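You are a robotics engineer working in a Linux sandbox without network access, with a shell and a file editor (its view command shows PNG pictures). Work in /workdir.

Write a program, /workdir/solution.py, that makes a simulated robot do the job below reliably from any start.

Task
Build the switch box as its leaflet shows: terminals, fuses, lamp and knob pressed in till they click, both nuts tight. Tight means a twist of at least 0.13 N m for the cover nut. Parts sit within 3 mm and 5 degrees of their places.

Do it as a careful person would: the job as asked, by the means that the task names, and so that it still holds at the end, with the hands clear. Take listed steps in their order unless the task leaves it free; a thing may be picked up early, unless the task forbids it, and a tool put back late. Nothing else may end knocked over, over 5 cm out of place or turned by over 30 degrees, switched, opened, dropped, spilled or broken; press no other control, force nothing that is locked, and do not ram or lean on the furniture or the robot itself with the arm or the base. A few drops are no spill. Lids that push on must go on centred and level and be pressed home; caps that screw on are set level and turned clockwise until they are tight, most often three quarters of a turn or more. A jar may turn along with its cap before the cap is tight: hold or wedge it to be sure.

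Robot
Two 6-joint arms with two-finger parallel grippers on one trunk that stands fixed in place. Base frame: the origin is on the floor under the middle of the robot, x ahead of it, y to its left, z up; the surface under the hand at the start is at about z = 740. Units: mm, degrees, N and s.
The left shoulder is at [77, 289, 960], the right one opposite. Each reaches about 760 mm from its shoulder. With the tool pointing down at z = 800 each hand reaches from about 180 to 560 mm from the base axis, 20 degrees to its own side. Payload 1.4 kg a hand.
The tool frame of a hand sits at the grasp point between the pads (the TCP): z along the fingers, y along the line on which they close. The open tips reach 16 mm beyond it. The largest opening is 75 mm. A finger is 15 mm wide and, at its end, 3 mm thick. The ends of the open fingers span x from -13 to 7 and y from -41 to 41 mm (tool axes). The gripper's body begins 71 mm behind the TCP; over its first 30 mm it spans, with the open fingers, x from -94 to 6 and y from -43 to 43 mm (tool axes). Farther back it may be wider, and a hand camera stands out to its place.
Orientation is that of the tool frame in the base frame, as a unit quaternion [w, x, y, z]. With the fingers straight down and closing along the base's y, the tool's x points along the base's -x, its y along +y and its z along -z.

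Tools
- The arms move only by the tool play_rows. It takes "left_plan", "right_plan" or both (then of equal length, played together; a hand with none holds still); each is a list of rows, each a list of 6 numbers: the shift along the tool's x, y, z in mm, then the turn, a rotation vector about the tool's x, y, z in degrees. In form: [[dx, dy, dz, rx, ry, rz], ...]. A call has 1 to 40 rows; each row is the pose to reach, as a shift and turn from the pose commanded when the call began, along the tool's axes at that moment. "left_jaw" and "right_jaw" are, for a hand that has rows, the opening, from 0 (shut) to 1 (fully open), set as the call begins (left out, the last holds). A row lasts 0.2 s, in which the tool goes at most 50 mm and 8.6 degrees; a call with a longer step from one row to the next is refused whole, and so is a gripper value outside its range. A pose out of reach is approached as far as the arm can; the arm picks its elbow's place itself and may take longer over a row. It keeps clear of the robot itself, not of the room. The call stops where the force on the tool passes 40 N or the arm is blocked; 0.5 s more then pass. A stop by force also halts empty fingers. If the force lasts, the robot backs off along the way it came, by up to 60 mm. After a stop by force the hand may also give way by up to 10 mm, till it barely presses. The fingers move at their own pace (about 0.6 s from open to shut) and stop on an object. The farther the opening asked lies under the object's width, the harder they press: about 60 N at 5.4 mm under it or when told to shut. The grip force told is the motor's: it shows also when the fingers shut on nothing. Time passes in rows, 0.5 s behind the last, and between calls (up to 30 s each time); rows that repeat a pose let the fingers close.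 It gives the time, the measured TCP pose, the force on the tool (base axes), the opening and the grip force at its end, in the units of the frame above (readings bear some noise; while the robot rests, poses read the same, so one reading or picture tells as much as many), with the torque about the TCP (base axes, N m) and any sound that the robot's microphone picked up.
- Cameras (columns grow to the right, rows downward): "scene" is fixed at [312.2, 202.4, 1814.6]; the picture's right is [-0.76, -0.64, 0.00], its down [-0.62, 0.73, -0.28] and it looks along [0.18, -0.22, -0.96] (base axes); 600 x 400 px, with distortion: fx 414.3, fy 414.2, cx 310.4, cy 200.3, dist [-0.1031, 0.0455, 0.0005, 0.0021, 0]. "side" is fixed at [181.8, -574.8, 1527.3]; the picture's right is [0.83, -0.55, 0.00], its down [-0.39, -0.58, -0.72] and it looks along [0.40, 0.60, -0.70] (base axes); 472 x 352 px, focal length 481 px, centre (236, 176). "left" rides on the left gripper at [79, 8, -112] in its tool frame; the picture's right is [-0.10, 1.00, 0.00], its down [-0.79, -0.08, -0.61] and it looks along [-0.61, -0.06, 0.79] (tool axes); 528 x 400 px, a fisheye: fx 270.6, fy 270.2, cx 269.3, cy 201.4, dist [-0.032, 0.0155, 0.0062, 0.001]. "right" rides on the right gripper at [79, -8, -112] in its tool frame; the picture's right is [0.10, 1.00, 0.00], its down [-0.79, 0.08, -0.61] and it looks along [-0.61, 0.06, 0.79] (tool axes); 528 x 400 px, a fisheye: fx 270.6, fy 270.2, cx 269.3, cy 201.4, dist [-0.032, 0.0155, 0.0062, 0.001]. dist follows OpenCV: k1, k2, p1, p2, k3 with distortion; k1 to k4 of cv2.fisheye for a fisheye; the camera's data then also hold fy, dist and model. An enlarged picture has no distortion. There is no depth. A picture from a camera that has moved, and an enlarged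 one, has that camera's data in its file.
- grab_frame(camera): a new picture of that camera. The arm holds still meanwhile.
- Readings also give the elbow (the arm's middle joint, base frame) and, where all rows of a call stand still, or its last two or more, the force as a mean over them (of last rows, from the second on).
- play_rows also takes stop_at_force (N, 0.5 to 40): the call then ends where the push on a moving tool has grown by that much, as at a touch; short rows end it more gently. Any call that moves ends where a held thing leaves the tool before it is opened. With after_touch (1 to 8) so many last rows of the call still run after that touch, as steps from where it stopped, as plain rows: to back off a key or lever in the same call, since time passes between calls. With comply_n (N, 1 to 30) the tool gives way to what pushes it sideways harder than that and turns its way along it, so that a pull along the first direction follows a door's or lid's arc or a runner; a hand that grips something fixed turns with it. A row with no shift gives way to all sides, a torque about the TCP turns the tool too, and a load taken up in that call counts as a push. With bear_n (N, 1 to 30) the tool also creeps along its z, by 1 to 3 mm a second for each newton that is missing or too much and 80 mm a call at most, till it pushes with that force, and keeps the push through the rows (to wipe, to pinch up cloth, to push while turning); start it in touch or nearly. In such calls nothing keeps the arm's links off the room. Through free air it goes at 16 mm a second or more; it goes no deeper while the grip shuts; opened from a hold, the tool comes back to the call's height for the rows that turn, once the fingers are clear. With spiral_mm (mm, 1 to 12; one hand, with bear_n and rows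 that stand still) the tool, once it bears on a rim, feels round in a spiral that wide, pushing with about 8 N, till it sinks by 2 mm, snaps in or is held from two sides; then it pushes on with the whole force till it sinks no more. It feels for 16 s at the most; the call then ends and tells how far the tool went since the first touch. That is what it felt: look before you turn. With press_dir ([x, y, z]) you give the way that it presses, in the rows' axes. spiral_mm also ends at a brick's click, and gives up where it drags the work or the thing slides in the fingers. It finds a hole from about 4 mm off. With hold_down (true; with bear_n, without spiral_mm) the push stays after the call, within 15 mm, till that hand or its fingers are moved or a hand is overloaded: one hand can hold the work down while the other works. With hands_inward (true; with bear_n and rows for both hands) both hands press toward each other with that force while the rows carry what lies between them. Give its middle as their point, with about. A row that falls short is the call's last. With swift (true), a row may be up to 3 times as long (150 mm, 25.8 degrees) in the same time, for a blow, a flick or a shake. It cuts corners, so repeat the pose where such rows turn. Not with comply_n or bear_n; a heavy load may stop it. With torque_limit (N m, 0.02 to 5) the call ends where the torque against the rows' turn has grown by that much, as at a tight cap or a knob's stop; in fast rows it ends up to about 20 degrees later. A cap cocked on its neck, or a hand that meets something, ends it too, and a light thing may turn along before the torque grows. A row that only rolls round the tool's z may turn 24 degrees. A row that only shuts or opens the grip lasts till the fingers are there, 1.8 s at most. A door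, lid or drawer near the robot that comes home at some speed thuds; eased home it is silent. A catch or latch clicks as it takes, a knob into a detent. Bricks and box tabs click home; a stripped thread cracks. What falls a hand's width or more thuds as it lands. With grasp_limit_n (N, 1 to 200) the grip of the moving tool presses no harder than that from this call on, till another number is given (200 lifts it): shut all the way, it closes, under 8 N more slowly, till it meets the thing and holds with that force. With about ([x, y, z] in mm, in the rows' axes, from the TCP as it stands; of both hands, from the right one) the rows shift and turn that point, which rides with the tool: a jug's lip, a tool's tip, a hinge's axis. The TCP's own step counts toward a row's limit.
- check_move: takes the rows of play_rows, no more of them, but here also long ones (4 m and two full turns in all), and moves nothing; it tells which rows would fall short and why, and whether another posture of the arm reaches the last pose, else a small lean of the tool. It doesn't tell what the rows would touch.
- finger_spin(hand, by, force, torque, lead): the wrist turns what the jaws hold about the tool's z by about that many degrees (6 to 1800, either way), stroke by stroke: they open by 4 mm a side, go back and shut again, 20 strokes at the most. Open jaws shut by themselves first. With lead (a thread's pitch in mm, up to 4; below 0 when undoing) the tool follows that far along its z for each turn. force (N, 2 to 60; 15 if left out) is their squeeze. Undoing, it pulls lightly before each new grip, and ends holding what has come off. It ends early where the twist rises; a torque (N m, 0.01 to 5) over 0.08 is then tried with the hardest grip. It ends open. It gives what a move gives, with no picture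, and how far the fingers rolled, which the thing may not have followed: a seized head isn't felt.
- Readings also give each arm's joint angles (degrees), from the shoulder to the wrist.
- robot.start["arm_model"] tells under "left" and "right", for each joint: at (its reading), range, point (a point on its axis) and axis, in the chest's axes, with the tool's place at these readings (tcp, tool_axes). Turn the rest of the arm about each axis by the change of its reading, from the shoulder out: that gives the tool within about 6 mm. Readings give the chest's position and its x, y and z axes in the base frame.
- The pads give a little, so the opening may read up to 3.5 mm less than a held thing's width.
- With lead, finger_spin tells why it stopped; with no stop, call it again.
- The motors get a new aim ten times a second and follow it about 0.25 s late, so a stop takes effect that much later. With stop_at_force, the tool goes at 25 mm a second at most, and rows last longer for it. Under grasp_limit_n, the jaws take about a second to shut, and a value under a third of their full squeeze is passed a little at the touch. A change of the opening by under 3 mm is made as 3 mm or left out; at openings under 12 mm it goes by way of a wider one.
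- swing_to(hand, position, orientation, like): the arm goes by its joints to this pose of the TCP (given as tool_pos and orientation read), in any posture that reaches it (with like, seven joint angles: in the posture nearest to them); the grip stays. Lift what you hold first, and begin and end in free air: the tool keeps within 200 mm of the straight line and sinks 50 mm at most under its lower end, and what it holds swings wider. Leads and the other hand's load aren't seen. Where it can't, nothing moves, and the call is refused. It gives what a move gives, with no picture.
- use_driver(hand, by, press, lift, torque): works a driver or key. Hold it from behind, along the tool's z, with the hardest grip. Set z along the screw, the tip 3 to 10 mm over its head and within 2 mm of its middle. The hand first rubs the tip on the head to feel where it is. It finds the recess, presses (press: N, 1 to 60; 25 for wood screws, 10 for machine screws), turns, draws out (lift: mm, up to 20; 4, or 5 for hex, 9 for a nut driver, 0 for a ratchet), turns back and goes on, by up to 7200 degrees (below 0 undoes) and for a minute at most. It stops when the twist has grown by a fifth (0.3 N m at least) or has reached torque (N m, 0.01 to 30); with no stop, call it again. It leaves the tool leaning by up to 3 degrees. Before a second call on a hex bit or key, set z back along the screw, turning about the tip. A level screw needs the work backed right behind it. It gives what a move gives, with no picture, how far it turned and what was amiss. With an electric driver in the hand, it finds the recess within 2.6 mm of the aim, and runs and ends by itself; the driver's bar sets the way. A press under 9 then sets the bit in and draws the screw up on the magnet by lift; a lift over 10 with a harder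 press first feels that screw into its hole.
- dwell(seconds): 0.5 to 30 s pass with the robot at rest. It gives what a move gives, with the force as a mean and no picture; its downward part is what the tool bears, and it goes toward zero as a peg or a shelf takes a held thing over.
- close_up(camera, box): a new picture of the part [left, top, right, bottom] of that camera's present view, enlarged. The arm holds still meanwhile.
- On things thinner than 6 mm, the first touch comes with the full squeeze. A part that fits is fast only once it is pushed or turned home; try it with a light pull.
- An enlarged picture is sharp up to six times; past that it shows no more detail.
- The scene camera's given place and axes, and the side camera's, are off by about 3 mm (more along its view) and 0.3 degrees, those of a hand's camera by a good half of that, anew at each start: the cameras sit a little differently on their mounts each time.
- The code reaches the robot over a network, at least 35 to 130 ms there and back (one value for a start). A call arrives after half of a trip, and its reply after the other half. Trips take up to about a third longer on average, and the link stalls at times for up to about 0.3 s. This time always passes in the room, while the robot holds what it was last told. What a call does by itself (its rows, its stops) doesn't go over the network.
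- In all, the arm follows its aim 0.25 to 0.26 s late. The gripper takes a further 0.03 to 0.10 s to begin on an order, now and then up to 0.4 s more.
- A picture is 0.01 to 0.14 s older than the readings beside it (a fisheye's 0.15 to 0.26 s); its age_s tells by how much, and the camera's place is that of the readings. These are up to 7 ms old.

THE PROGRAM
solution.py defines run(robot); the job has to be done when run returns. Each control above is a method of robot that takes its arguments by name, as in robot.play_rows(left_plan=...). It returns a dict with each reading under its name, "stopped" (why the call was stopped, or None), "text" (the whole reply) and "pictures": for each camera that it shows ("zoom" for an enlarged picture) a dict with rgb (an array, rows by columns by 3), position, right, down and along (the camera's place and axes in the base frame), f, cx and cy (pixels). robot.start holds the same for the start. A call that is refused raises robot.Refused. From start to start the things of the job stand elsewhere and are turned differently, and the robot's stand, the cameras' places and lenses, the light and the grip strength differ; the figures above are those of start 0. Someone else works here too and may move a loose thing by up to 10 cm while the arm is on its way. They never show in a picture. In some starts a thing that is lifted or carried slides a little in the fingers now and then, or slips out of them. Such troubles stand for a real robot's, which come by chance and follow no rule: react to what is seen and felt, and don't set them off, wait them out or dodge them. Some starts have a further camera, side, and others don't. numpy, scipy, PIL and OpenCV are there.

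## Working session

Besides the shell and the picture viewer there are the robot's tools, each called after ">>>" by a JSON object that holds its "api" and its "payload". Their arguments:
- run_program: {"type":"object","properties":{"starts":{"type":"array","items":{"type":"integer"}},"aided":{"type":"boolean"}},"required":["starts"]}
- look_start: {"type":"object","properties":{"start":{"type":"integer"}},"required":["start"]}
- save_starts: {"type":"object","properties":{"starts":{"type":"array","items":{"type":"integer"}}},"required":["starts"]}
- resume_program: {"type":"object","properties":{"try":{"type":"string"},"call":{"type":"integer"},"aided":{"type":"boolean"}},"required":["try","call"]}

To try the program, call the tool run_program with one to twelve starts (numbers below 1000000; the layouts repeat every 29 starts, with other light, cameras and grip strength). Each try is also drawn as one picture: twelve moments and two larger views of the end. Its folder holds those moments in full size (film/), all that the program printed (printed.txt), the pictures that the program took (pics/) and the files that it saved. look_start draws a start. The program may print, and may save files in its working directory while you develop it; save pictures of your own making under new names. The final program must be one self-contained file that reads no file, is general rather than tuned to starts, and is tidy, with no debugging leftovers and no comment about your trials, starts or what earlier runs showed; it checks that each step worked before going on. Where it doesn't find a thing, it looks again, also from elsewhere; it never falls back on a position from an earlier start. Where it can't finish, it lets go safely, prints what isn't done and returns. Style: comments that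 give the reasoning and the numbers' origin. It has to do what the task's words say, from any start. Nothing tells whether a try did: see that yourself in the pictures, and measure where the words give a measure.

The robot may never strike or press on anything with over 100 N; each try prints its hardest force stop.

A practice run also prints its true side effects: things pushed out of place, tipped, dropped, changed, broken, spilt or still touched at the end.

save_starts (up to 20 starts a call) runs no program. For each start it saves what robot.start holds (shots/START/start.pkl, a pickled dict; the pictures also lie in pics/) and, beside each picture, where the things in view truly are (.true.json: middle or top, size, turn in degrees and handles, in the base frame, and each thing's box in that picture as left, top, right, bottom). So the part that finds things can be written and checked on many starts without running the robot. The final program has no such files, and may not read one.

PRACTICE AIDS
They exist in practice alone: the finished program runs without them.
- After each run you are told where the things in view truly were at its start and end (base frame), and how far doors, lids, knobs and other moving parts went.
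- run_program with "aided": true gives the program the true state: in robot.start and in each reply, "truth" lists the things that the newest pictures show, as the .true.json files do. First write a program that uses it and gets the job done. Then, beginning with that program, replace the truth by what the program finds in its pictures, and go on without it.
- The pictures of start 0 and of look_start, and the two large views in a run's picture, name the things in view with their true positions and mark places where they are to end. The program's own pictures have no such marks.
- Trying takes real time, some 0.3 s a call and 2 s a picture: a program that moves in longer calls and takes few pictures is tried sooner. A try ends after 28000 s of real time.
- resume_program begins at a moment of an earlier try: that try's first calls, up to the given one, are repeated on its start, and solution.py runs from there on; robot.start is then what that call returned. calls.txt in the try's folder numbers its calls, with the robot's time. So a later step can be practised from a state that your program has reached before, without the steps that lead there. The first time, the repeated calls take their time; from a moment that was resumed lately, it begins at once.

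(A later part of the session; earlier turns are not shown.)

View /workdir/tmp/m.png

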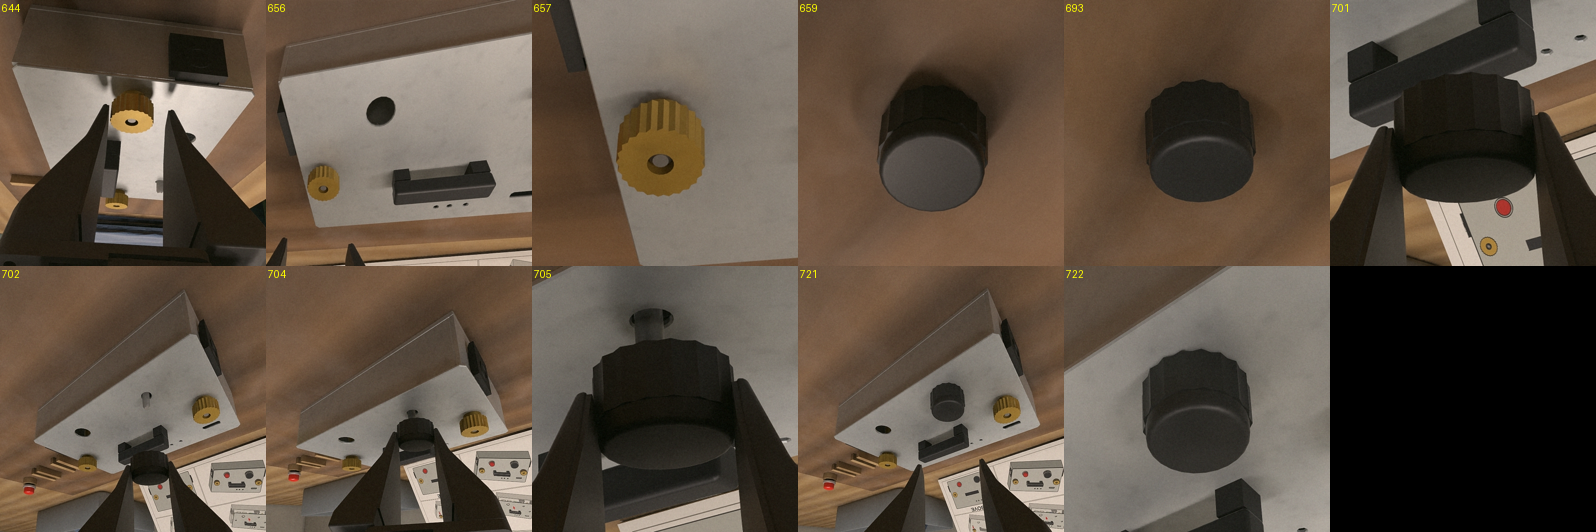

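>>> {"api": "run_program", "payload": {"starts": [268,269,270,271,272,273,274,275,276,277], "aided": false}}

```text
start 268: the program ran to its end; ended at 1315 s after 657 calls; force stops 0; side effects: none; picture: runs/059_start268/film.png
truly, at the start (base frame, mm): cable grommet middle [420.0, -89.0, 765.0], turned 88.0 degrees; cable grommet middle [610.0, -25.0, 765.0], turned -106.0 degrees; cover panel middle [606.0, 195.0, 776.0], turned -90.0 degrees; grey terminal middle [632.0, -354.0, 759.0], turned 170.0 degrees; blue terminal middle [333.0, -273.0, 747.0], turned -78.0 degrees; green terminal middle [441.0, -193.0, 759.0], turned -173.0 degrees; fuse carrier middle [396.0, -194.0, 761.0], turned 39.0 degrees; cover nut middle [449.0, 274.0, 759.0], turned -145.0 degrees; fuse carrier middle [603.0, -259.0, 761.0], turned 111.0 degrees; cover nut middle [345.0, -189.0, 747.0], turned 87.0 degrees; pilot lamp middle [556.0, -325.0, 768.0], turned 90.0 degrees; fluted knob middle [488.0, -200.0, 760.0], turned 90.0 degrees; switch box middle [521.0, -30.0, 781.0], turned -90.0 degrees; assembly board middle [521.0, -30.0, 752.0], turned -90.0 degrees
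truly, at the end (base frame, mm): cable grommet middle [488.0, -120.0, 781.0], turned 87.0 degrees; cable grommet middle [495.0, 60.0, 781.0], turned -92.0 degrees; cover panel middle [521.0, -32.0, 806.0], turned -93.0 degrees; grey terminal middle [540.0, 18.0, 771.0], turned -92.0 degrees; blue terminal middle [539.0, 1.0, 771.0], turned 87.0 degrees; green terminal middle [538.0, -16.0, 771.0], turned -92.0 degrees; fuse carrier middle [536.0, -48.0, 774.0], turned -93.0 degrees; cover nut middle [525.0, 44.0, 803.0], turned -94.0 degrees; fuse carrier middle [535.0, -78.0, 774.0], turned -93.0 degrees; cover nut middle [518.0, -107.0, 803.0], turned 113.0 degrees; pilot lamp middle [483.0, -70.0, 796.0], turned 126.0 degrees; fluted knob middle [487.0, 10.0, 804.0], turned 58.0 degrees; ear defenders middle [100.0, -900.0, 1001.0], turned 170.0 degrees; folded work shirt middle [490.0, 496.0, 769.0], turned -89.0 degrees; safety goggles middle [-100.0, -800.0, 997.0], turned -170.0 degrees; folded work shirt middle [507.0, 501.0, 749.0], turned -91.0 degrees
The switch box is built.

start 269: the program ran to its end; ended at 1491 s after 729 calls; force stops 0; side effects: none; picture: runs/059_start269/film.png
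truly, at the start (base frame, mm): cable grommet middle [383.0, 231.0, 765.0], turned 41.0 degrees; cable grommet middle [634.0, 95.0, 765.0], turned -50.0 degrees; cover panel middle [606.0, 245.0, 776.0], turned -90.0 degrees; grey terminal middle [626.0, -233.0, 759.0], turned -145.0 degrees; blue terminal middle [511.0, -126.0, 759.0], turned -61.0 degrees; green terminal middle [328.0, -192.0, 747.0], turned -4.0 degrees; fuse carrier middle [373.0, -182.0, 761.0], turned -177.0 degrees; cover nut middle [451.0, 281.0, 759.0], turned 18.0 degrees; fuse carrier middle [556.0, -215.0, 768.0], turned -90.0 degrees; cover nut middle [417.0, -132.0, 759.0], turned -164.0 degrees; pilot lamp middle [556.0, -275.0, 768.0], turned 90.0 degrees; fluted knob middle [329.0, -138.0, 748.0], turned -111.0 degrees; switch box middle [521.0, 20.0, 781.0], turned -90.0 degrees; assembly board middle [521.0, 20.0, 752.0], turned -90.0 degrees
truly, at the end (base frame, mm): cable grommet middle [490.0, -70.0, 781.0], turned 90.0 degrees; cable grommet middle [491.0, 110.0, 781.0], turned 90.0 degrees; cover panel middle [519.0, 19.0, 806.0], turned -91.0 degrees; grey terminal middle [537.0, 69.0, 771.0], turned 89.0 degrees; blue terminal middle [537.0, 52.0, 771.0], turned -90.0 degrees; green terminal middle [537.0, 35.0, 771.0], turned 89.0 degrees; fuse carrier middle [535.0, -27.0, 774.0], turned -91.0 degrees; cover nut middle [521.0, 95.0, 803.0], turned 89.0 degrees; fuse carrier middle [536.0, 3.0, 774.0], turned -91.0 degrees; cover nut middle [520.0, -57.0, 803.0], turned 123.0 degrees; pilot lamp middle [483.0, -20.0, 796.0], turned 112.0 degrees; fluted knob middle [485.0, 60.0, 804.0], turned -83.0 degrees; ear defenders middle [100.0, -850.0, 1001.0], turned 170.0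 degrees; safety goggles middle [-100.0, -750.0, 997.0], turned -170.0 degrees; folded work shirt middle [490.0, 546.0, 769.0], turned -89.0 degrees; folded work shirt middle [507.0, 551.0, 749.0], turned -91.0 degrees
truly, parts that move: top tool cabinet drawer slides from 0 (shut) to 375 (open) mm: 0 at the start, 0 to 0 on the way, 0 at the end
green terminal: the fingers meet something at the green terminal
The switch box is built.

start 270: the program ran to its end; ended at 1507 s after 750 calls; force stops 0; side effects: none; picture: runs/059_start270/film.png
truly, at the start (base frame, mm): cable grommet middle [415.0, 149.0, 765.0], turned -90.0 degrees; cable grommet middle [406.0, -5.0, 765.0], turned -62.0 degrees; cover panel middle [606.0, 195.0, 776.0], turned -90.0 degrees; grey terminal middle [615.0, -375.0, 747.0], turned 91.0 degrees; blue terminal middle [370.0, -255.0, 759.0], turned -180.0 degrees; green terminal middle [434.0, -237.0, 759.0], turned -60.0 degrees; fuse carrier middle [330.0, -172.0, 749.0], turned 23.0 degrees; cover nut middle [474.0, 294.0, 759.0], turned -53.0 degrees; fuse carrier middle [551.0, -233.0, 761.0], turned -80.0 degrees; cover nut middle [371.0, -180.0, 759.0], turned 99.0 degrees; pilot lamp middle [556.0, -325.0, 768.0], turned 90.0 degrees; fluted knob middle [617.0, -223.0, 760.0], turned 87.0 degrees; switch box middle [521.0, -30.0, 781.0], turned -90.0 degrees; assembly board middle [521.0, -30.0, 752.0], turned -90.0 degrees
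truly, at the end (base frame, mm): cable grommet middle [487.0, -121.0, 781.0], turned -92.0 degrees; cable grommet middle [491.0, 59.0, 781.0], turned -92.0 degrees; cover panel middle [519.0, -32.0, 806.0], turned -92.0 degrees; grey terminal middle [537.0, 18.0, 771.0], turned -92.0 degrees; blue terminal middle [536.0, 1.0, 771.0], turned 89.0 degrees; green terminal middle [536.0, -16.0, 771.0], turned -92.0 degrees; fuse carrier middle [533.0, -78.0, 774.0], turned -92.0 degrees; cover nut middle [522.0, 44.0, 803.0], turned 9.0 degrees; fuse carrier middle [534.0, -48.0, 774.0], turned -92.0 degrees; cover nut middle [517.0, -108.0, 803.0], turned -9.0 degrees; pilot lamp middle [482.0, -71.0, 796.0], turned -85.0 degrees; fluted knob middle [484.0, 9.0, 804.0], turned 55.0 degrees; folded work shirt middle [490.0, 496.0, 769.0], turned -89.0 degrees; ear defenders middle [100.0, -900.0, 1001.0], turned 170.0 degrees; folded work shirt middle [507.0, 501.0, 749.0], turned -91.0 degrees; safety goggles middle [-100.0, -800.0, 997.0], turned -170.0 degrees
grey terminal: the fingers do not get the grey terminal
grey terminal: the grey terminal had to be shoved into the open
grey terminal: the grey terminal had to be shoved into the open
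The switch box is built.

start 271: the program ran to its end; ended at 1491 s after 702 calls; force stops 0; side effects: none; picture: runs/059_start271/film.png
truly, at the start (base frame, mm): cable grommet middle [422.0, 190.0, 765.0], turned -15.0 degrees; cable grommet middle [365.0, 220.0, 765.0], turned 14.0 degrees; cover panel middle [606.0, 345.0, 776.0], turned -90.0 degrees; grey terminal middle [654.0, -108.0, 759.0], turned 179.0 degrees; blue terminal middle [338.0, -103.0, 747.0], turned 40.0 degrees; green terminal middle [422.0, -113.0, 759.0], turned -105.0 degrees; fuse carrier middle [503.0, -104.0, 761.0], turned 155.0 degrees; cover nut middle [444.0, 465.0, 751.0], turned -1.0 degrees; fuse carrier middle [600.0, -89.0, 761.0], turned 91.0 degrees; cover nut middle [403.0, -21.0, 759.0], turned 104.0 degrees; pilot lamp middle [556.0, -175.0, 768.0], turned 90.0 degrees; fluted knob middle [459.0, -61.0, 760.0], turned 97.0 degrees; switch box middle [521.0, 120.0, 781.0], turned -90.0 degrees; assembly board middle [521.0, 120.0, 752.0], turned -90.0 degrees
truly, at the end (base frame, mm): cable grommet middle [490.0, 209.0, 781.0], turned -89.0 degrees; cable grommet middle [492.0, 29.0, 781.0], turned 91.0 degrees; cover panel middle [522.0, 119.0, 806.0], turned -89.0 degrees; grey terminal middle [537.0, 169.0, 771.0], turned -89.0 degrees; blue terminal middle [537.0, 152.0, 771.0], turned 91.0 degrees; green terminal middle [537.0, 135.0, 771.0], turned 91.0 degrees; fuse carrier middle [537.0, 73.0, 774.0], turned -89.0 degrees; cover nut middle [522.0, 43.0, 803.0], turned -21.0 degrees; fuse carrier middle [537.0, 103.0, 774.0], turned -89.0 degrees; cover nut middle [521.0, 195.0, 803.0], turned 30.0 degrees; pilot lamp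 middle [487.0, 79.0, 796.0], turned 61.0 degrees; fluted knob middle [485.0, 159.0, 804.0], turned 172.0 degrees; ear defenders middle [100.0, -750.0, 1001.0], turned 170.0 degrees; safety goggles middle [-100.0, -650.0, 997.0], turned -170.0 degrees; top tool cabinet drawer middle [-100.0, -617.0, 872.0], slid to 0.0 (shut 0.0, open 375.0); second tool cabinet drawer middle [-100.0, -617.0, 779.0], slid to 0.0 (shut 0.0, open 375.0)
truly, parts that move: top tool cabinet drawer slides from 0 (shut) to 375 (open) mm: 0 at the start, 0 to 0 on the way, 0 at the end; second tool cabinet drawer slides from 0 (shut) to 375 (open) mm: 0 at the start, 0 to 0 on the way, 0 at the end
The switch box is built.

start 272: the program ran to its end; ended at 1276 s after 620 calls; force stops 0; side effects: none; picture: runs/059_start272/film.png
truly, at the start (base frame, mm): cable grommet middle [345.0, 150.0, 753.0], turned 118.0 degrees; cable grommet middle [661.0, -8.0, 765.0], turned -64.0 degrees; cover panel middle [606.0, 345.0, 776.0], turned -90.0 degrees; grey terminal middle [485.0, -151.0, 759.0], turned 29.0 degrees; blue terminal middle [421.0, -120.0, 766.0], turned -90.0 degrees; green terminal middle [507.0, -25.0, 759.0], turned -178.0 degrees; fuse carrier middle [567.0, -88.0, 761.0], turned -82.0 degrees; cover nut middle [447.0, 395.0, 759.0], turned -27.0 degrees; fuse carrier middle [327.0, -57.0, 749.0], turned -67.0 degrees; cover nut middle [429.0, -63.0, 759.0], turned -45.0 degrees; pilot lamp middle [556.0, -175.0, 768.0], turned 90.0 degrees; fluted knob middle [362.0, -111.0, 760.0], turned -46.0 degrees; switch box middle [521.0, 120.0, 781.0], turned -90.0 degrees; assembly board middle [521.0, 120.0, 752.0], turned -90.0 degrees
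truly, at the end (base frame, mm): cable grommet middle [490.0, 209.0, 781.0], turned 91.0 degrees; cable grommet middle [494.0, 30.0, 781.0], turned -89.0 degrees; cover panel middle [522.0, 120.0, 806.0], turned -89.0 degrees; grey terminal middle [537.0, 170.0, 771.0], turned 92.0 degrees; blue terminal middle [537.0, 153.0, 771.0], turned -88.0 degrees; green terminal middle [538.0, 136.0, 771.0], turned -88.0 degrees; fuse carrier middle [538.0, 104.0, 774.0], turned -89.0 degrees; cover nut middle [520.0, 196.0, 803.0], turned 49.0 degrees; fuse carrier middle [539.0, 74.0, 774.0], turned -89.0 degrees; cover nut middle [524.0, 44.0, 803.0], turned -100.0 degrees; pilot lamp middle [486.0, 79.0, 796.0], turned 76.0 degrees; fluted knob middle [485.0, 159.0, 804.0], turned 166.0 degrees; ear defenders middle [100.0, -750.0, 1001.0], turned 170.0 degrees; safety goggles middle [-100.0, -650.0, 997.0], turned -170.0 degrees; top tool cabinet drawer middle [-100.0, -617.0, 872.0], slid to 0.0 (shut 0.0, open 375.0); second tool cabinet drawer middle [-100.0, -617.0, 779.0], slid to 0.0 (shut 0.0, open 375.0)
truly, parts that move: top tool cabinet drawer slides from 0 (shut) to 375 (open) mm: 0 at the start, 0 to 0 on the way, 0 at the end; second tool cabinet drawer slides from 0 (shut) to 375 (open) mm: 0 at the start, 0 to 0 on the way, 0 at the end
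The switch box is built.

start 273: the program ran to its end; ended at 1365 s after 685 calls; force stops 0; side effects: none; picture: runs/059_start273/film.png
truly, at the start (base frame, mm): cable grommet middle [634.0, -111.0, 765.0], turned 175.0 degrees; cable grommet middle [344.0, -28.0, 758.0], turned -91.0 degrees; cover panel middle [606.0, 145.0, 776.0], turned -90.0 degrees; grey terminal middle [611.0, -376.0, 759.0], turned 9.0 degrees; blue terminal middle [498.0, -232.0, 759.0], turned 37.0 degrees; green terminal middle [422.0, -228.0, 759.0], turned 179.0 degrees; fuse carrier middle [556.0, -255.0, 768.0], turned -90.0 degrees; cover nut middle [487.0, 184.0, 759.0], turned 156.0 degrees; fuse carrier middle [556.0, -315.0, 768.0], turned -90.0 degrees; cover nut middle [439.0, -281.0, 759.0], turned -163.0 degrees; pilot lamp middle [556.0, -375.0, 768.0], turned 90.0 degrees; fluted knob middle [351.0, -277.0, 754.0], turned -164.0 degrees; switch box middle [521.0, -80.0, 781.0], turned -90.0 degrees; assembly board middle [521.0, -80.0, 752.0], turned -90.0 degrees
truly, at the end (base frame, mm): cable grommet middle [492.0, -168.0, 781.0], turned 90.0 degrees; cable grommet middle [491.0, 12.0, 781.0], turned 91.0 degrees; cover panel middle [522.0, -77.0, 806.0], turned -90.0 degrees; grey terminal middle [537.0, -28.0, 771.0], turned -89.0 degrees; blue terminal middle [537.0, -45.0, 771.0], turned -89.0 degrees; green terminal middle [537.0, -62.0, 771.0], turned -90.0 degrees; fuse carrier middle [537.0, -94.0, 774.0], turned -90.0 degrees; cover nut middle [521.0, -2.0, 803.0], turned 124.0 degrees; fuse carrier middle [538.0, -124.0, 774.0], turned -90.0 degrees; cover nut middle [522.0, -154.0, 803.0], turned 102.0 degrees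; pilot lamp middle [486.0, -118.0, 796.0], turned -96.0 degrees; fluted knob middle [485.0, -39.0, 804.0], turned -30.0 degrees; folded work shirt middle [490.0, 446.0, 769.0], turned -89.0 degrees; folded work shirt middle [507.0, 451.0, 749.0], turned -91.0 degrees
The switch box is built.

start 274: the program ran to its end; ended at 1454 s after 736 calls; force stops 0; side effects: none; picture: runs/059_start274/film.png
truly, at the start (base frame, mm): cable grommet middle [512.0, 200.0, 765.0], turned -105.0 degrees; cable grommet middle [393.0, 314.0, 765.0], turned -81.0 degrees; cover panel middle [606.0, 295.0, 776.0], turned -90.0 degrees; grey terminal middle [626.0, -273.0, 754.0], turned -92.0 degrees; blue terminal middle [326.0, -131.0, 747.0], turned -39.0 degrees; green terminal middle [419.0, -77.0, 759.0], turned -52.0 degrees; fuse carrier middle [541.0, -134.0, 761.0], turned 86.0 degrees; cover nut middle [456.0, 341.0, 759.0], turned -177.0 degrees; fuse carrier middle [510.0, -86.0, 761.0], turned -163.0 degrees; cover nut middle [371.0, -121.0, 759.0], turned -6.0 degrees; pilot lamp middle [556.0, -225.0, 768.0], turned 90.0 degrees; fluted knob middle [606.0, -92.0, 760.0], turned 101.0 degrees; switch box middle [521.0, 70.0, 781.0], turned -90.0 degrees; assembly board middle [521.0, 70.0, 752.0], turned -90.0 degrees
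truly, at the end (base frame, mm): cable grommet middle [490.0, 162.0, 781.0], turned -89.0 degrees; cable grommet middle [491.0, -18.0, 781.0], turned -89.0 degrees; cover panel middle [519.0, 71.0, 806.0], turned -90.0 degrees; grey terminal middle [535.0, 122.0, 771.0], turned 90.0 degrees; blue terminal middle [536.0, 105.0, 771.0], turned 90.0 degrees; green terminal middle [536.0, 88.0, 771.0], turned 91.0 degrees; fuse carrier middle [536.0, 26.0, 774.0], turned -89.0 degrees; cover nut middle [519.0, 148.0, 803.0], turned -111.0 degrees; fuse carrier middle [536.0, 56.0, 774.0], turned -89.0 degrees; cover nut middle [521.0, -4.0, 803.0], turned -110.0 degrees; pilot lamp middle [483.0, 31.0, 796.0], turned 38.0 degrees; fluted knob middle [484.0, 111.0, 804.0], turned 115.0 degrees; ear defenders middle [100.0, -800.0, 1001.0], turned 170.0 degrees; safety goggles middle [-100.0, -700.0, 997.0], turned -170.0 degrees; top tool cabinet drawer middle [-100.0, -667.0, 872.0], slid to 0.0 (shut 0.0, open 375.0); folded work shirt middle [490.0, 596.0, 769.0], turned -89.0 degrees
truly, parts that move: top tool cabinet drawer slides from 0 (shut) to 375 (open) mm: 0 at the start, 0 to 0 on the way, 0 at the end
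grey terminal: the grey terminal had to be shoved into the open
The switch box is built.

start 275: the program ran to its end; ended at 1283 s after 644 calls; force stops 0; side effects: none; picture: runs/059_start275/film.png
truly, at the start (base frame, mm): cable grommet middle [503.0, 244.0, 765.0], turned -134.0 degrees; cable grommet middle [628.0, 103.0, 765.0], turned 74.0 degrees; cover panel middle [606.0, 345.0, 776.0], turned -90.0 degrees; grey terminal middle [356.0, -196.0, 757.0], turned -180.0 degrees; blue terminal middle [409.0, -110.0, 759.0], turned -42.0 degrees; green terminal middle [335.0, -20.0, 747.0], turned 24.0 degrees; fuse carrier middle [556.0, -55.0, 768.0], turned -90.0 degrees; cover nut middle [462.0, 432.0, 759.0], turned 172.0 degrees; fuse carrier middle [619.0, -115.0, 761.0], turned 162.0 degrees; cover nut middle [436.0, -38.0, 759.0], turned 100.0 degrees; pilot lamp middle [556.0, -175.0, 768.0], turned 90.0 degrees; fluted knob middle [461.0, -86.0, 760.0], turned 12.0 degrees; switch box middle [521.0, 120.0, 781.0], turned -90.0 degrees; assembly board middle [521.0, 120.0, 752.0], turned -90.0 degrees
truly, at the end (base frame, mm): cable grommet middle [490.0, 210.0, 781.0], turned -88.0 degrees; cable grommet middle [495.0, 30.0, 781.0], turned 92.0 degrees; cover panel middle [522.0, 121.0, 806.0], turned -88.0 degrees; grey terminal middle [537.0, 171.0, 771.0], turned -88.0 degrees; blue terminal middle [538.0, 154.0, 771.0], turned 92.0 degrees; green terminal middle [538.0, 137.0, 771.0], turned -88.0 degrees; fuse carrier middle [539.0, 105.0, 774.0], turned -88.0 degrees; cover nut middle [521.0, 197.0, 803.0], turned -124.0 degrees; fuse carrier middle [540.0, 76.0, 774.0], turned -88.0 degrees; cover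 nut middle [525.0, 45.0, 803.0], turned 36.0 degrees; pilot lamp middle [488.0, 80.0, 796.0], turned 70.0 degrees; fluted knob middle [486.0, 160.0, 804.0], turned 163.0 degrees; ear defenders middle [100.0, -750.0, 1001.0], turned 170.0 degrees; safety goggles middle [-100.0, -650.0, 997.0], turned -170.0 degrees; top tool cabinet drawer middle [-100.0, -617.0, 872.0], slid to 0.0 (shut 0.0, open 375.0); second tool cabinet drawer middle [-100.0, -617.0, 779.0], slid to 0.0 (shut 0.0, open 375.0)
truly, parts that move: top tool cabinet drawer slides from 0 (shut) to 375 (open) mm: 0 at the start, 0 to 0 on the way, 0 at the end; second tool cabinet drawer slides from 0 (shut) to 375 (open) mm: 0 at the start, 0 to 0 on the way, 0 at the end
The switch box is built.

start 276: the program ran to its end; ended at 1364 s after 668 calls; force stops 0; side effects: none; picture: runs/059_start276/film.png
truly, at the start (base frame, mm): cable grommet middle [382.0, 218.0, 765.0], turned 14.0 degrees; cable grommet middle [410.0, -60.0, 765.0], turned -151.0 degrees; cover panel middle [606.0, 245.0, 776.0], turned -90.0 degrees; grey terminal middle [356.0, -254.0, 757.0], turned 180.0 degrees; blue terminal middle [375.0, -197.0, 759.0], turned 69.0 degrees; green terminal middle [345.0, -129.0, 754.0], turned -180.0 degrees; fuse carrier middle [604.0, -134.0, 761.0], turned 88.0 degrees; cover nut middle [448.0, 295.0, 759.0], turned 179.0 degrees; fuse carrier middle [556.0, -215.0, 768.0], turned -90.0 degrees; cover nut middle [325.0, -214.0, 747.0], turned -152.0 degrees; pilot lamp middle [556.0, -275.0, 768.0], turned 90.0 degrees; fluted knob middle [489.0, -200.0, 760.0], turned -165.0 degrees; switch box middle [521.0, 20.0, 781.0], turned -90.0 degrees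; assembly board middle [521.0, 20.0, 752.0], turned -90.0 degrees
truly, at the end (base frame, mm): cable grommet middle [489.0, 112.0, 781.0], turned 88.0 degrees; cable grommet middle [483.0, -67.0, 781.0], turned -92.0 degrees; cover panel middle [516.0, 22.0, 806.0], turned -92.0 degrees; grey terminal middle [534.0, 70.0, 771.0], turned -92.0 degrees; blue terminal middle [533.0, 53.0, 771.0], turned 88.0 degrees; green terminal middle [532.0, 36.0, 771.0], turned 88.0 degrees; fuse carrier middle [531.0, 4.0, 775.0], turned -92.0 degrees; cover nut middle [518.0, 97.0, 803.0], turned -141.0 degrees; fuse carrier middle [530.0, -26.0, 774.0], turned -92.0 degrees; cover nut middle [513.0, -55.0, 803.0], turned 170.0 degrees; pilot lamp middle [478.0, -17.0, 796.0], turned 126.0 degrees; fluted knob middle [481.0, 62.0, 804.0], turned -123.0 degrees; ear defenders middle [100.0, -850.0, 1001.0], turned 170.0 degrees; safety goggles middle [-100.0, -750.0, 997.0], turned -170.0 degrees; folded work shirt middle [490.0, 546.0, 769.0], turned -89.0 degrees; top tool cabinet drawer middle [-100.0, -717.0, 872.0], slid to 0.0 (shut 0.0, open 375.0)
truly, parts that move: top tool cabinet drawer slides from 0 (shut) to 375 (open) mm: 0 at the start, 0 to 0 on the way, 0 at the end
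grey terminal: the fingers do not get the grey terminal
The switch box is built.

start 277: the program ran to its end; ended at 1381 s after 672 calls; force stops 0; side effects: none; picture: runs/059_start277/film.png
truly, at the start (base frame, mm): cable grommet middle [390.0, 130.0, 765.0], turned -11.0 degrees; cable grommet middle [345.0, 182.0, 758.0], turned 82.0 degrees; cover panel middle [606.0, 345.0, 776.0], turned -90.0 degrees; grey terminal middle [649.0, -218.0, 756.0], turned -90.0 degrees; blue terminal middle [346.0, -66.0, 754.0], turned -180.0 degrees; green terminal middle [407.0, -31.0, 759.0], turned -147.0 degrees; fuse carrier middle [607.0, -43.0, 761.0], turned 59.0 degrees; cover nut middle [420.0, 389.0, 759.0], turned 87.0 degrees; fuse carrier middle [556.0, -115.0, 768.0], turned -90.0 degrees; cover nut middle [491.0, -115.0, 759.0], turned 90.0 degrees; pilot lamp middle [556.0, -175.0, 768.0], turned 90.0 degrees; fluted knob middle [492.0, -31.0, 760.0], turned 173.0 degrees; switch box middle [521.0, 120.0, 781.0], turned -90.0 degrees; assembly board middle [521.0, 120.0, 752.0], turned -90.0 degrees
truly, at the end (base frame, mm): cable grommet middle [490.0, 211.0, 781.0], turned 90.0 degrees; cable grommet middle [492.0, 31.0, 781.0], turned -89.0 degrees; cover panel middle [521.0, 121.0, 806.0], turned -90.0 degrees; grey terminal middle [537.0, 171.0, 771.0], turned 90.0 degrees; blue terminal middle [537.0, 154.0, 771.0], turned 91.0 degrees; green terminal middle [537.0, 137.0, 771.0], turned 91.0 degrees; fuse carrier middle [537.0, 105.0, 774.0], turned -90.0 degrees; cover nut middle [521.0, 197.0, 803.0], turned -62.0 degrees; fuse carrier middle [537.0, 75.0, 774.0], turned -90.0 degrees; cover nut middle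 [522.0, 45.0, 803.0], turned 79.0 degrees; pilot lamp middle [486.0, 81.0, 796.0], turned 91.0 degrees; fluted knob middle [485.0, 161.0, 804.0], turned -34.0 degrees; ear defenders middle [100.0, -750.0, 1001.0], turned 170.0 degrees; safety goggles middle [-100.0, -650.0, 997.0], turned -170.0 degrees; top tool cabinet drawer middle [-100.0, -617.0, 872.0], slid to 0.0 (shut 0.0, open 375.0); second tool cabinet drawer middle [-100.0, -617.0, 779.0], slid to 0.0 (shut 0.0, open 375.0)
truly, parts that move: top tool cabinet drawer slides from 0 (shut) to 375 (open) mm: 0 at the start, 0 to 0 on the way, 0 at the end; second tool cabinet drawer slides from 0 (shut) to 375 (open) mm: 0 at the start, 0 to 0 on the way, 0 at the end
grey terminal: the grey terminal had to be shoved into the open
The switch box is built.
```

>>> {"api": "run_program", "payload": {"starts": [278,279,281,282,283,284,285,286,287], "aided": false}}

```text
start 278: the program ran to its end; ended at 1586 s after 827 calls; force stops 1, the hardest at 40 N; side effects: sb fuse0 broken; picture: runs/060_start278/film.png
truly, at the start (base frame, mm): cable grommet middle [393.0, 173.0, 765.0], turned -46.0 degrees; cable grommet middle [612.0, 123.0, 765.0], turned 115.0 degrees; cover panel middle [606.0, 245.0, 776.0], turned -90.0 degrees; grey terminal middle [627.0, -273.0, 759.0], turned -139.0 degrees; blue terminal middle [591.0, -129.0, 759.0], turned 60.0 degrees; green terminal middle [360.0, -155.0, 759.0], turned -170.0 degrees; fuse carrier middle [327.0, -227.0, 749.0], turned -141.0 degrees; cover nut middle [424.0, 379.0, 747.0], turned -71.0 degrees; fuse carrier middle [480.0, -147.0, 761.0], turned 157.0 degrees; cover nut middle [410.0, -159.0, 759.0], turned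 -123.0 degrees; pilot lamp middle [556.0, -275.0, 768.0], turned 90.0 degrees; fluted knob middle [538.0, -122.0, 760.0], turned 164.0 degrees; folded work shirt middle [490.0, 546.0, 769.0], turned -89.0 degrees; folded work shirt middle [507.0, 551.0, 749.0], turned -91.0 degrees; switch box middle [521.0, 20.0, 781.0], turned -90.0 degrees; assembly board middle [521.0, 20.0, 752.0], turned -90.0 degrees
truly, at the end (base frame, mm): cable grommet middle [393.0, 173.0, 765.0], turned -46.0 degrees; cable grommet middle [612.0, 123.0, 765.0], turned 115.0 degrees; cover panel middle [606.0, 245.0, 776.0], turned -90.0 degrees; grey terminal middle [537.0, 70.0, 771.0], turned 90.0 degrees; blue terminal middle [537.0, 53.0, 771.0], turned 90.0 degrees; green terminal middle [537.0, 36.0, 771.0], turned 90.0 degrees; fuse carrier middle [-8047.0, 1152.0, -60000.0], turned -54.0 degrees; cover nut middle [424.0, 379.0, 747.0], turned -71.0 degrees; fuse carrier middle [536.0, 4.0, 774.0], turned -90.0 degrees; cover nut middle [410.0, -159.0, 759.0], turned -123.0 degrees; pilot lamp middle [556.0, -275.0, 768.0], turned 90.0 degrees; fluted knob middle [538.0, -122.0, 760.0], turned 164.0 degrees; ear defenders middle [100.0, -850.0, 1001.0], turned 170.0 degrees; safety goggles middle [-100.0, -750.0, 997.0], turned -170.0 degrees; folded work shirt middle [490.0, 546.0, 769.0], turned -89.0 degrees; top tool cabinet drawer middle [-100.0, -717.0, 872.0], slid to 0.0 (shut 0.0, open 375.0)
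truly, parts that move: top tool cabinet drawer slides from 0 (shut) to 375 (open) mm: 0 at the start, 0 to 0 on the way, 0 at the end
fuse carrier: stopped in row 1 (right hand): the force on the tool passed its limit at 40 N (the readings are from after the stop); the commanded pose is now the measured one
fuse carrier: no fuse carrier is to be seen
fuse carrier: no fuse carrier is to be seen
fuse carrier: no fuse carrier is to be seen
fuse carrier: no fuse carrier is to be seen
fuse carrier: no fuse carrier is to be seen
fuse carrier: no fuse carrier is to be seen
fuse carrier: no fuse carrier is to be seen
fuse carrier: no fuse carrier is to be seen
fuse carrier: no fuse carrier is to be seen
fuse carrier: no fuse carrier is to be seen
fuse carrier: no fuse carrier is to be seen
fuse carrier: no fuse carrier is to be seen
fuse carrier: no fuse carrier is to be seen
fuse carrier: no fuse carrier is to be seen
Not done: fuse carrier, cable grommet, cable grommet, cover panel, cover nut, cover nut, fluted knob, pilot lamp

start 279: the program ran to its end; ended at 1435 s after 726 calls; force stops 0; side effects: none; picture: runs/060_start279/film.png
truly, at the start (base frame, mm): cable grommet middle [466.0, 232.0, 765.0], turned 90.0 degrees; cable grommet middle [401.0, 62.0, 765.0], turned 119.0 degrees; cover panel middle [606.0, 345.0, 776.0], turned -90.0 degrees; grey terminal middle [638.0, -206.0, 759.0], turned -97.0 degrees; blue terminal middle [341.0, -43.0, 747.0], turned 163.0 degrees; green terminal middle [353.0, -118.0, 756.0], turned 180.0 degrees; fuse carrier middle [605.0, -104.0, 761.0], turned -66.0 degrees; cover nut middle [391.0, 408.0, 759.0], turned 151.0 degrees; fuse carrier middle [422.0, -74.0, 761.0], turned -9.0 degrees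; cover nut middle [491.0, -115.0, 759.0], turned 90.0 degrees; pilot lamp middle [556.0, -175.0, 768.0], turned 90.0 degrees; fluted knob middle [488.0, -50.0, 760.0], turned 90.0 degrees; switch box middle [521.0, 120.0, 781.0], turned -90.0 degrees; assembly board middle [521.0, 120.0, 752.0], turned -90.0 degrees
truly, at the end (base frame, mm): cable grommet middle [490.0, 209.0, 781.0], turned 91.0 degrees; cable grommet middle [494.0, 29.0, 781.0], turned 91.0 degrees; cover panel middle [522.0, 119.0, 806.0], turned -89.0 degrees; grey terminal middle [537.0, 170.0, 771.0], turned -89.0 degrees; blue terminal middle [537.0, 153.0, 771.0], turned -88.0 degrees; green terminal middle [538.0, 136.0, 771.0], turned 91.0 degrees; fuse carrier middle [539.0, 74.0, 774.0], turned -89.0 degrees; cover nut middle [520.0, 195.0, 803.0], turned -159.0 degrees; fuse carrier middle [538.0, 104.0, 774.0], turned -89.0 degrees; cover nut middle [524.0, 43.0, 803.0], turned 114.0 degrees; pilot lamp middle [486.0, 78.0, 796.0], turned 68.0 degrees; fluted knob middle [485.0, 158.0, 804.0], turned -134.0 degrees; ear defenders middle [100.0, -750.0, 1001.0], turned 170.0 degrees; safety goggles middle [-100.0, -650.0, 997.0], turned -170.0 degrees; top tool cabinet drawer middle [-100.0, -617.0, 872.0], slid to 0.0 (shut 0.0, open 375.0); second tool cabinet drawer middle [-100.0, -617.0, 779.0], slid to 0.0 (shut 0.0, open 375.0)
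truly, parts that move: top tool cabinet drawer slides from 0 (shut) to 375 (open) mm: 0 at the start, 0 to 0 on the way, 0 at the end; second tool cabinet drawer slides from 0 (shut) to 375 (open) mm: 0 at the start, 0 to 0 on the way, 0 at the end
blue terminal: the fingers meet something at the blue terminal
The switch box is built.

start 281: the program ran to its end; ended at 1430 s after 697 calls; force stops 0; side effects: none; picture: runs/060_start281/film.png
truly, at the start (base frame, mm): cable grommet middle [519.0, 230.0, 765.0], turned -59.0 degrees; cable grommet middle [458.0, 160.0, 765.0], turned -61.0 degrees; cover panel middle [606.0, 245.0, 776.0], turned -90.0 degrees; grey terminal middle [639.0, -298.0, 759.0], turned -25.0 degrees; blue terminal middle [481.0, -150.0, 759.0], turned 86.0 degrees; green terminal middle [345.0, -127.0, 754.0], turned 180.0 degrees; fuse carrier middle [345.0, -175.0, 756.0], turned 180.0 degrees; cover nut middle [404.0, 325.0, 759.0], turned -67.0 degrees; fuse carrier middle [477.0, -219.0, 761.0], turned 132.0 degrees; cover nut middle [557.0, -181.0, 759.0], turned -3.0 degrees; pilot lamp middle [556.0, -275.0, 768.0], turned 90.0 degrees; fluted knob middle [593.0, -133.0, 760.0], turned 92.0 degrees; switch box middle [521.0, 20.0, 781.0], turned -90.0 degrees; assembly board middle [521.0, 20.0, 752.0], turned -90.0 degrees
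truly, at the end (base frame, mm): cable grommet middle [486.0, -70.0, 781.0], turned -91.0 degrees; cable grommet middle [489.0, 111.0, 781.0], turned -91.0 degrees; cover panel middle [517.0, 19.0, 806.0], turned -91.0 degrees; grey terminal middle [534.0, 70.0, 771.0], turned 88.0 degrees; blue terminal middle [534.0, 53.0, 771.0], turned 89.0 degrees; green terminal middle [534.0, 36.0, 771.0], turned 89.0 degrees; fuse carrier middle [532.0, -26.0, 774.0], turned -91.0 degrees; cover nut middle [519.0, 96.0, 803.0], turned 5.0 degrees; fuse carrier middle [533.0, 4.0, 774.0], turned -91.0 degrees; cover nut middle [516.0, -56.0, 803.0], turned -77.0 degrees; pilot lamp middle [480.0, -20.0, 796.0], turned -16.0 degrees; fluted knob middle [482.0, 60.0, 804.0], turned 136.0 degrees; ear defenders middle [100.0, -850.0, 1001.0], turned 170.0 degrees; safety goggles middle [-100.0, -750.0, 997.0], turned -170.0 degrees; folded work shirt middle [490.0, 546.0, 769.0], turned -89.0 degrees; top tool cabinet drawer middle [-100.0, -717.0, 872.0], slid to 0.0 (shut 0.0, open 375.0)
truly, parts that move: top tool cabinet drawer slides from 0 (shut) to 375 (open) mm: 0 at the start, 0 to 0 on the way, 0 at the end
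green terminal: the green terminal is not where it was
The switch box is built.

start 282: the program ran to its end; ended at 1378 s after 656 calls; force stops 0; side effects: none; picture: runs/060_start282/film.png
truly, at the start (base frame, mm): cable grommet middle [665.0, 57.0, 765.0], turned 166.0 degrees; cable grommet middle [393.0, 119.0, 765.0], turned 66.0 degrees; cover panel middle [606.0, 295.0, 776.0], turned -90.0 degrees; grey terminal middle [348.0, -215.0, 755.0], turned -180.0 degrees; blue terminal middle [617.0, -170.0, 759.0], turned 178.0 degrees; green terminal middle [378.0, -109.0, 759.0], turned 73.0 degrees; fuse carrier middle [534.0, -75.0, 761.0], turned -66.0 degrees; cover nut middle [396.0, 373.0, 759.0], turned -57.0 degrees; fuse carrier middle [536.0, -164.0, 768.0], turned 84.0 degrees; cover nut middle [432.0, -103.0, 759.0], turned 155.0 degrees; pilot lamp middle [556.0, -225.0, 768.0], turned 90.0 degrees; fluted knob middle [480.0, -110.0, 760.0], turned -133.0 degrees; folded work shirt middle [490.0, 596.0, 769.0], turned -89.0 degrees; folded work shirt middle [507.0, 601.0, 749.0], turned -91.0 degrees; switch box middle [521.0, 70.0, 781.0], turned -90.0 degrees; assembly board middle [521.0, 70.0, 752.0], turned -90.0 degrees
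truly, at the end (base frame, mm): cable grommet middle [489.0, -19.0, 781.0], turned 89.0 degrees; cable grommet middle [492.0, 161.0, 781.0], turned 89.0 degrees; cover panel middle [521.0, 70.0, 806.0], turned -91.0 degrees; grey terminal middle [538.0, 120.0, 771.0], turned 89.0 degrees; blue terminal middle [537.0, 103.0, 771.0], turned -91.0 degrees; green terminal middle [537.0, 86.0, 771.0], turned 89.0 degrees; fuse carrier middle [537.0, 54.0, 774.0], turned -91.0 degrees; cover nut middle [522.0, 146.0, 803.0], turned -43.0 degrees; fuse carrier middle [535.0, 24.0, 774.0], turned 89.0 degrees; cover nut middle [519.0, -6.0, 803.0], turned 56.0 degrees; pilot lamp middle [484.0, 31.0, 796.0], turned 70.0 degrees; fluted knob middle [485.0, 111.0, 804.0], turned -30.0 degrees; ear defenders middle [100.0, -800.0, 1001.0], turned 170.0 degrees; safety goggles middle [-100.0, -700.0, 997.0], turned -170.0 degrees; top tool cabinet drawer middle [-100.0, -667.0, 872.0], slid to 0.0 (shut 0.0, open 375.0); folded work shirt middle [490.0, 596.0, 769.0], turned -89.0 degrees
truly, parts that move: top tool cabinet drawer slides from 0 (shut) to 375 (open) mm: 0 at the start, 0 to 0 on the way, 0 at the end
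The switch box is built.

start 283: the program ran to its end; ended at 1166 s after 605 calls; force stops 0; side effects: none; picture: runs/060_start283/film.png
truly, at the start (base frame, mm): cable grommet middle [644.0, 187.0, 765.0], turned 96.0 degrees; cable grommet middle [406.0, 354.0, 765.0], turned -129.0 degrees; cover panel middle [606.0, 345.0, 776.0], turned -90.0 degrees; grey terminal middle [625.0, -175.0, 759.0], turned 162.0 degrees; blue terminal middle [346.0, -33.0, 754.0], turned -180.0 degrees; green terminal middle [366.0, -112.0, 759.0], turned 176.0 degrees; fuse carrier middle [431.0, -37.0, 761.0], turned 150.0 degrees; cover nut middle [433.0, 449.0, 759.0], turned -122.0 degrees; fuse carrier middle [556.0, -115.0, 768.0], turned -90.0 degrees; cover nut middle [425.0, -101.0, 759.0], turned 138.0 degrees; pilot lamp middle [556.0, -175.0, 768.0], turned 90.0 degrees; fluted knob middle [486.0, -106.0, 760.0], turned -134.0 degrees; switch box middle [521.0, 120.0, 781.0], turned -90.0 degrees; assembly board middle [521.0, 120.0, 752.0], turned -90.0 degrees
truly, at the end (base frame, mm): cable grommet middle [489.0, 209.0, 781.0], turned 91.0 degrees; cable grommet middle [493.0, 29.0, 781.0], turned -88.0 degrees; cover panel middle [520.0, 119.0, 806.0], turned -89.0 degrees; grey terminal middle [536.0, 170.0, 771.0], turned -89.0 degrees; blue terminal middle [536.0, 153.0, 771.0], turned -89.0 degrees; green terminal middle [537.0, 136.0, 771.0], turned -89.0 degrees; fuse carrier middle [537.0, 104.0, 774.0], turned -89.0 degrees; cover nut middle [519.0, 196.0, 803.0], turned -147.0 degrees; fuse carrier middle [538.0, 74.0, 774.0], turned -89.0 degrees; cover nut middle [522.0, 44.0, 803.0], turned 99.0 degrees;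 pilot lamp middle [485.0, 78.0, 796.0], turned 16.0 degrees; fluted knob middle [484.0, 159.0, 804.0], turned -58.0 degrees; ear defenders middle [100.0, -750.0, 1001.0], turned 170.0 degrees; safety goggles middle [-100.0, -650.0, 997.0], turned -170.0 degrees; top tool cabinet drawer middle [-100.0, -617.0, 872.0], slid to 0.0 (shut 0.0, open 375.0); second tool cabinet drawer middle [-100.0, -617.0, 779.0], slid to 0.0 (shut 0.0, open 375.0)
truly, parts that move: top tool cabinet drawer slides from 0 (shut) to 375 (open) mm: 0 at the start, 0 to 0 on the way, 0 at the end; second tool cabinet drawer slides from 0 (shut) to 375 (open) mm: 0 at the start, 0 to 0 on the way, 0 at the end
The switch box is built.

start 284: the program ran to its end; ended at 1339 s after 660 calls; force stops 0; side effects: none; picture: runs/060_start284/film.png
truly, at the start (base frame, mm): cable grommet middle [399.0, 201.0, 765.0], turned -52.0 degrees; cable grommet middle [439.0, 301.0, 765.0], turned -79.0 degrees; cover panel middle [606.0, 345.0, 776.0], turned -90.0 degrees; grey terminal middle [606.0, -206.0, 759.0], turned -45.0 degrees; blue terminal middle [402.0, -68.0, 759.0], turned -120.0 degrees; green terminal middle [494.0, -23.0, 759.0], turned 160.0 degrees; fuse carrier middle [601.0, -58.0, 761.0], turned -68.0 degrees; cover nut middle [467.0, 413.0, 759.0], turned -21.0 degrees; fuse carrier middle [556.0, -115.0, 768.0], turned -90.0 degrees; cover nut middle [334.0, -88.0, 747.0], turned -25.0 degrees; pilot lamp middle [556.0, -175.0, 768.0], turned 90.0 degrees; fluted knob middle [480.0, -116.0, 760.0], turned 15.0 degrees; switch box middle [521.0, 120.0, 781.0], turned -90.0 degrees; assembly board middle [521.0, 120.0, 752.0], turned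 -90.0 degrees
truly, at the end (base frame, mm): cable grommet middle [490.0, 212.0, 781.0], turned -89.0 degrees; cable grommet middle [494.0, 32.0, 781.0], turned -89.0 degrees; cover panel middle [523.0, 123.0, 806.0], turned -89.0 degrees; grey terminal middle [537.0, 173.0, 771.0], turned 91.0 degrees; blue terminal middle [538.0, 156.0, 771.0], turned -89.0 degrees; green terminal middle [538.0, 139.0, 771.0], turned 92.0 degrees; fuse carrier middle [538.0, 107.0, 774.0], turned -89.0 degrees; cover nut middle [521.0, 198.0, 803.0], turned 50.0 degrees; fuse carrier middle [539.0, 77.0, 774.0], turned -89.0 degrees; cover nut middle [524.0, 46.0, 803.0], turned -107.0 degrees; pilot lamp middle [488.0, 82.0, 796.0], turned 70.0 degrees; fluted knob middle [485.0, 161.0, 804.0], turned 122.0 degrees; ear defenders middle [100.0, -750.0, 1001.0], turned 170.0 degrees; safety goggles middle [-100.0, -650.0, 997.0], turned -170.0 degrees; top tool cabinet drawer middle [-100.0, -617.0, 872.0], slid to 0.0 (shut 0.0, open 375.0); second tool cabinet drawer middle [-100.0, -617.0, 779.0], slid to 0.0 (shut 0.0, open 375.0)
truly, parts that move: top tool cabinet drawer slides from 0 (shut) to 375 (open) mm: 0 at the start, 0 to 0 on the way, 0 at the end; second tool cabinet drawer slides from 0 (shut) to 375 (open) mm: 0 at the start, 0 to 0 on the way, 0 at the end
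cable grommet: the cable grommet is not where it was
The switch box is built.

start 285: the program ran to its end; ended at 1355 s after 679 calls; force stops 0; side effects: none; picture: runs/060_start285/film.png
truly, at the start (base frame, mm): cable grommet middle [397.0, 162.0, 765.0], turned -127.0 degrees; cable grommet middle [371.0, -40.0, 765.0], turned 118.0 degrees; cover panel middle [606.0, 195.0, 776.0], turned -90.0 degrees; grey terminal middle [622.0, -301.0, 759.0], turned 133.0 degrees; blue terminal middle [331.0, -180.0, 747.0], turned 136.0 degrees; green terminal middle [511.0, -192.0, 759.0], turned 99.0 degrees; fuse carrier middle [622.0, -220.0, 761.0], turned 70.0 degrees; cover nut middle [438.0, 292.0, 759.0], turned 176.0 degrees; fuse carrier middle [443.0, -226.0, 761.0], turned 91.0 degrees; cover nut middle [322.0, -260.0, 747.0], turned 72.0 degrees; pilot lamp middle [556.0, -325.0, 768.0], turned 90.0 degrees; fluted knob middle [451.0, -177.0, 760.0], turned -180.0 degrees; switch box middle [521.0, -30.0, 781.0], turned -90.0 degrees; assembly board middle [521.0, -30.0, 752.0], turned -90.0 degrees
truly, at the end (base frame, mm): cable grommet middle [492.0, 60.0, 781.0], turned -91.0 degrees; cable grommet middle [490.0, -120.0, 781.0], turned 89.0 degrees; cover panel middle [521.0, -29.0, 806.0], turned -91.0 degrees; grey terminal middle [538.0, 20.0, 771.0], turned -90.0 degrees; blue terminal middle [537.0, 3.0, 771.0], turned 89.0 degrees; green terminal middle [537.0, -14.0, 771.0], turned -91.0 degrees; fuse carrier middle [536.0, -46.0, 774.0], turned -91.0 degrees; cover nut middle [522.0, 46.0, 803.0], turned -149.0 degrees; fuse carrier middle [536.0, -76.0, 774.0], turned -91.0 degrees; cover nut middle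 [520.0, -106.0, 803.0], turned 23.0 degrees; pilot lamp middle [485.0, -69.0, 796.0], turned -98.0 degrees; fluted knob middle [486.0, 10.0, 804.0], turned -91.0 degrees; folded work shirt middle [490.0, 496.0, 769.0], turned -89.0 degrees; ear defenders middle [100.0, -900.0, 1001.0], turned 170.0 degrees; folded work shirt middle [507.0, 501.0, 749.0], turned -91.0 degrees; safety goggles middle [-100.0, -800.0, 997.0], turned -170.0 degrees
cover nut: stopped in row 7 (left hand): the held thing left the tool; the commanded pose is now the measured one
The switch box is built.

start 286: the program ran to its end; ended at 1482 s after 736 calls; force stops 0; side effects: none; picture: runs/060_start286/film.png
truly, at the start (base frame, mm): cable grommet middle [385.0, -129.0, 765.0], turned 142.0 degrees; cable grommet middle [615.0, 20.0, 765.0], turned 78.0 degrees; cover panel middle [606.0, 145.0, 776.0], turned -90.0 degrees; grey terminal middle [637.0, -356.0, 759.0], turned -47.0 degrees; blue terminal middle [541.0, -223.0, 759.0], turned -93.0 degrees; green terminal middle [396.0, -254.0, 759.0], turned 12.0 degrees; fuse carrier middle [478.0, -253.0, 761.0], turned 128.0 degrees; cover nut middle [423.0, 186.0, 759.0], turned 55.0 degrees; fuse carrier middle [619.0, -238.0, 761.0], turned 154.0 degrees; cover nut middle [491.0, -315.0, 759.0], turned 90.0 degrees; pilot lamp middle [556.0, -375.0, 768.0], turned 90.0 degrees; fluted knob middle [345.0, -289.0, 748.0], turned 81.0 degrees; switch box middle [521.0, -80.0, 781.0], turned -90.0 degrees; assembly board middle [521.0, -80.0, 752.0], turned -90.0 degrees
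truly, at the end (base frame, mm): cable grommet middle [491.0, -168.0, 781.0], turned 91.0 degrees; cable grommet middle [490.0, 12.0, 781.0], turned 91.0 degrees; cover panel middle [521.0, -78.0, 806.0], turned -89.0 degrees; grey terminal middle [536.0, -28.0, 771.0], turned -89.0 degrees; blue terminal middle [536.0, -45.0, 771.0], turned -89.0 degrees; green terminal middle [536.0, -62.0, 771.0], turned -89.0 degrees; fuse carrier middle [536.0, -124.0, 774.0], turned -89.0 degrees; cover nut middle [520.0, -2.0, 803.0], turned 38.0 degrees; fuse carrier middle [536.0, -94.0, 774.0], turned -89.0 degrees; cover nut middle [521.0, -154.0, 803.0], turned -11.0 degrees; pilot lamp middle [485.0, -118.0, 796.0], turned 99.0 degrees; fluted knob middle [484.0, -38.0, 804.0], turned 5.0 degrees; folded work shirt middle [490.0, 446.0, 769.0], turned -89.0 degrees; folded work shirt middle [507.0, 451.0, 749.0], turned -91.0 degrees
The switch box is built.

start 287: the program ran to its end; ended at 1326 s after 678 calls; force stops 0; side effects: none; picture: runs/060_start287/film.png
truly, at the start (base frame, mm): cable grommet middle [408.0, 33.0, 765.0], turned -151.0 degrees; cable grommet middle [408.0, 327.0, 765.0], turned -94.0 degrees; cover panel middle [606.0, 345.0, 776.0], turned -90.0 degrees; grey terminal middle [650.0, -88.0, 759.0], turned 62.0 degrees; blue terminal middle [421.0, -120.0, 766.0], turned -90.0 degrees; green terminal middle [436.0, -62.0, 759.0], turned -21.0 degrees; fuse carrier middle [333.0, -92.0, 754.0], turned -173.0 degrees; cover nut middle [487.0, 437.0, 759.0], turned -170.0 degrees; fuse carrier middle [537.0, -86.0, 761.0], turned 97.0 degrees; cover nut middle [592.0, -62.0, 759.0], turned 174.0 degrees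; pilot lamp middle [556.0, -175.0, 768.0], turned 90.0 degrees; fluted knob middle [322.0, -24.0, 748.0], turned -104.0 degrees; switch box middle [521.0, 120.0, 781.0], turned -90.0 degrees; assembly board middle [521.0, 120.0, 752.0], turned -90.0 degrees
truly, at the end (base frame, mm): cable grommet middle [497.0, 31.0, 781.0], turned -88.0 degrees; cable grommet middle [491.0, 212.0, 781.0], turned -88.0 degrees; cover panel middle [523.0, 124.0, 806.0], turned -88.0 degrees; grey terminal middle [538.0, 173.0, 771.0], turned 92.0 degrees; blue terminal middle [539.0, 156.0, 771.0], turned -88.0 degrees; green terminal middle [539.0, 139.0, 771.0], turned -88.0 degrees; fuse carrier middle [542.0, 77.0, 774.0], turned 92.0 degrees; cover nut middle [521.0, 199.0, 803.0], turned 48.0 degrees; fuse carrier middle [541.0, 107.0, 774.0], turned -88.0 degrees; cover nut middle [527.0, 47.0, 803.0], turned -137.0 degrees; pilot lamp middle [489.0, 82.0, 796.0], turned 41.0 degrees; fluted knob middle [487.0, 161.0, 804.0], turned -103.0 degrees; ear defenders middle [100.0, -750.0, 1001.0], turned 170.0 degrees; safety goggles middle [-100.0, -650.0, 997.0], turned -170.0 degrees; top tool cabinet drawer middle [-100.0, -617.0, 872.0], slid to 0.0 (shut 0.0, open 375.0); second tool cabinet drawer middle [-100.0, -617.0, 779.0], slid to 0.0 (shut 0.0, open 375.0)
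truly, parts that move: top tool cabinet drawer slides from 0 (shut) to 375 (open) mm: 0 at the start, 0 to 0 on the way, 0 at the end; second tool cabinet drawer slides from 0 (shut) to 375 (open) mm: 0 at the start, 0 to 0 on the way, 0 at the end
The switch box is built.
```

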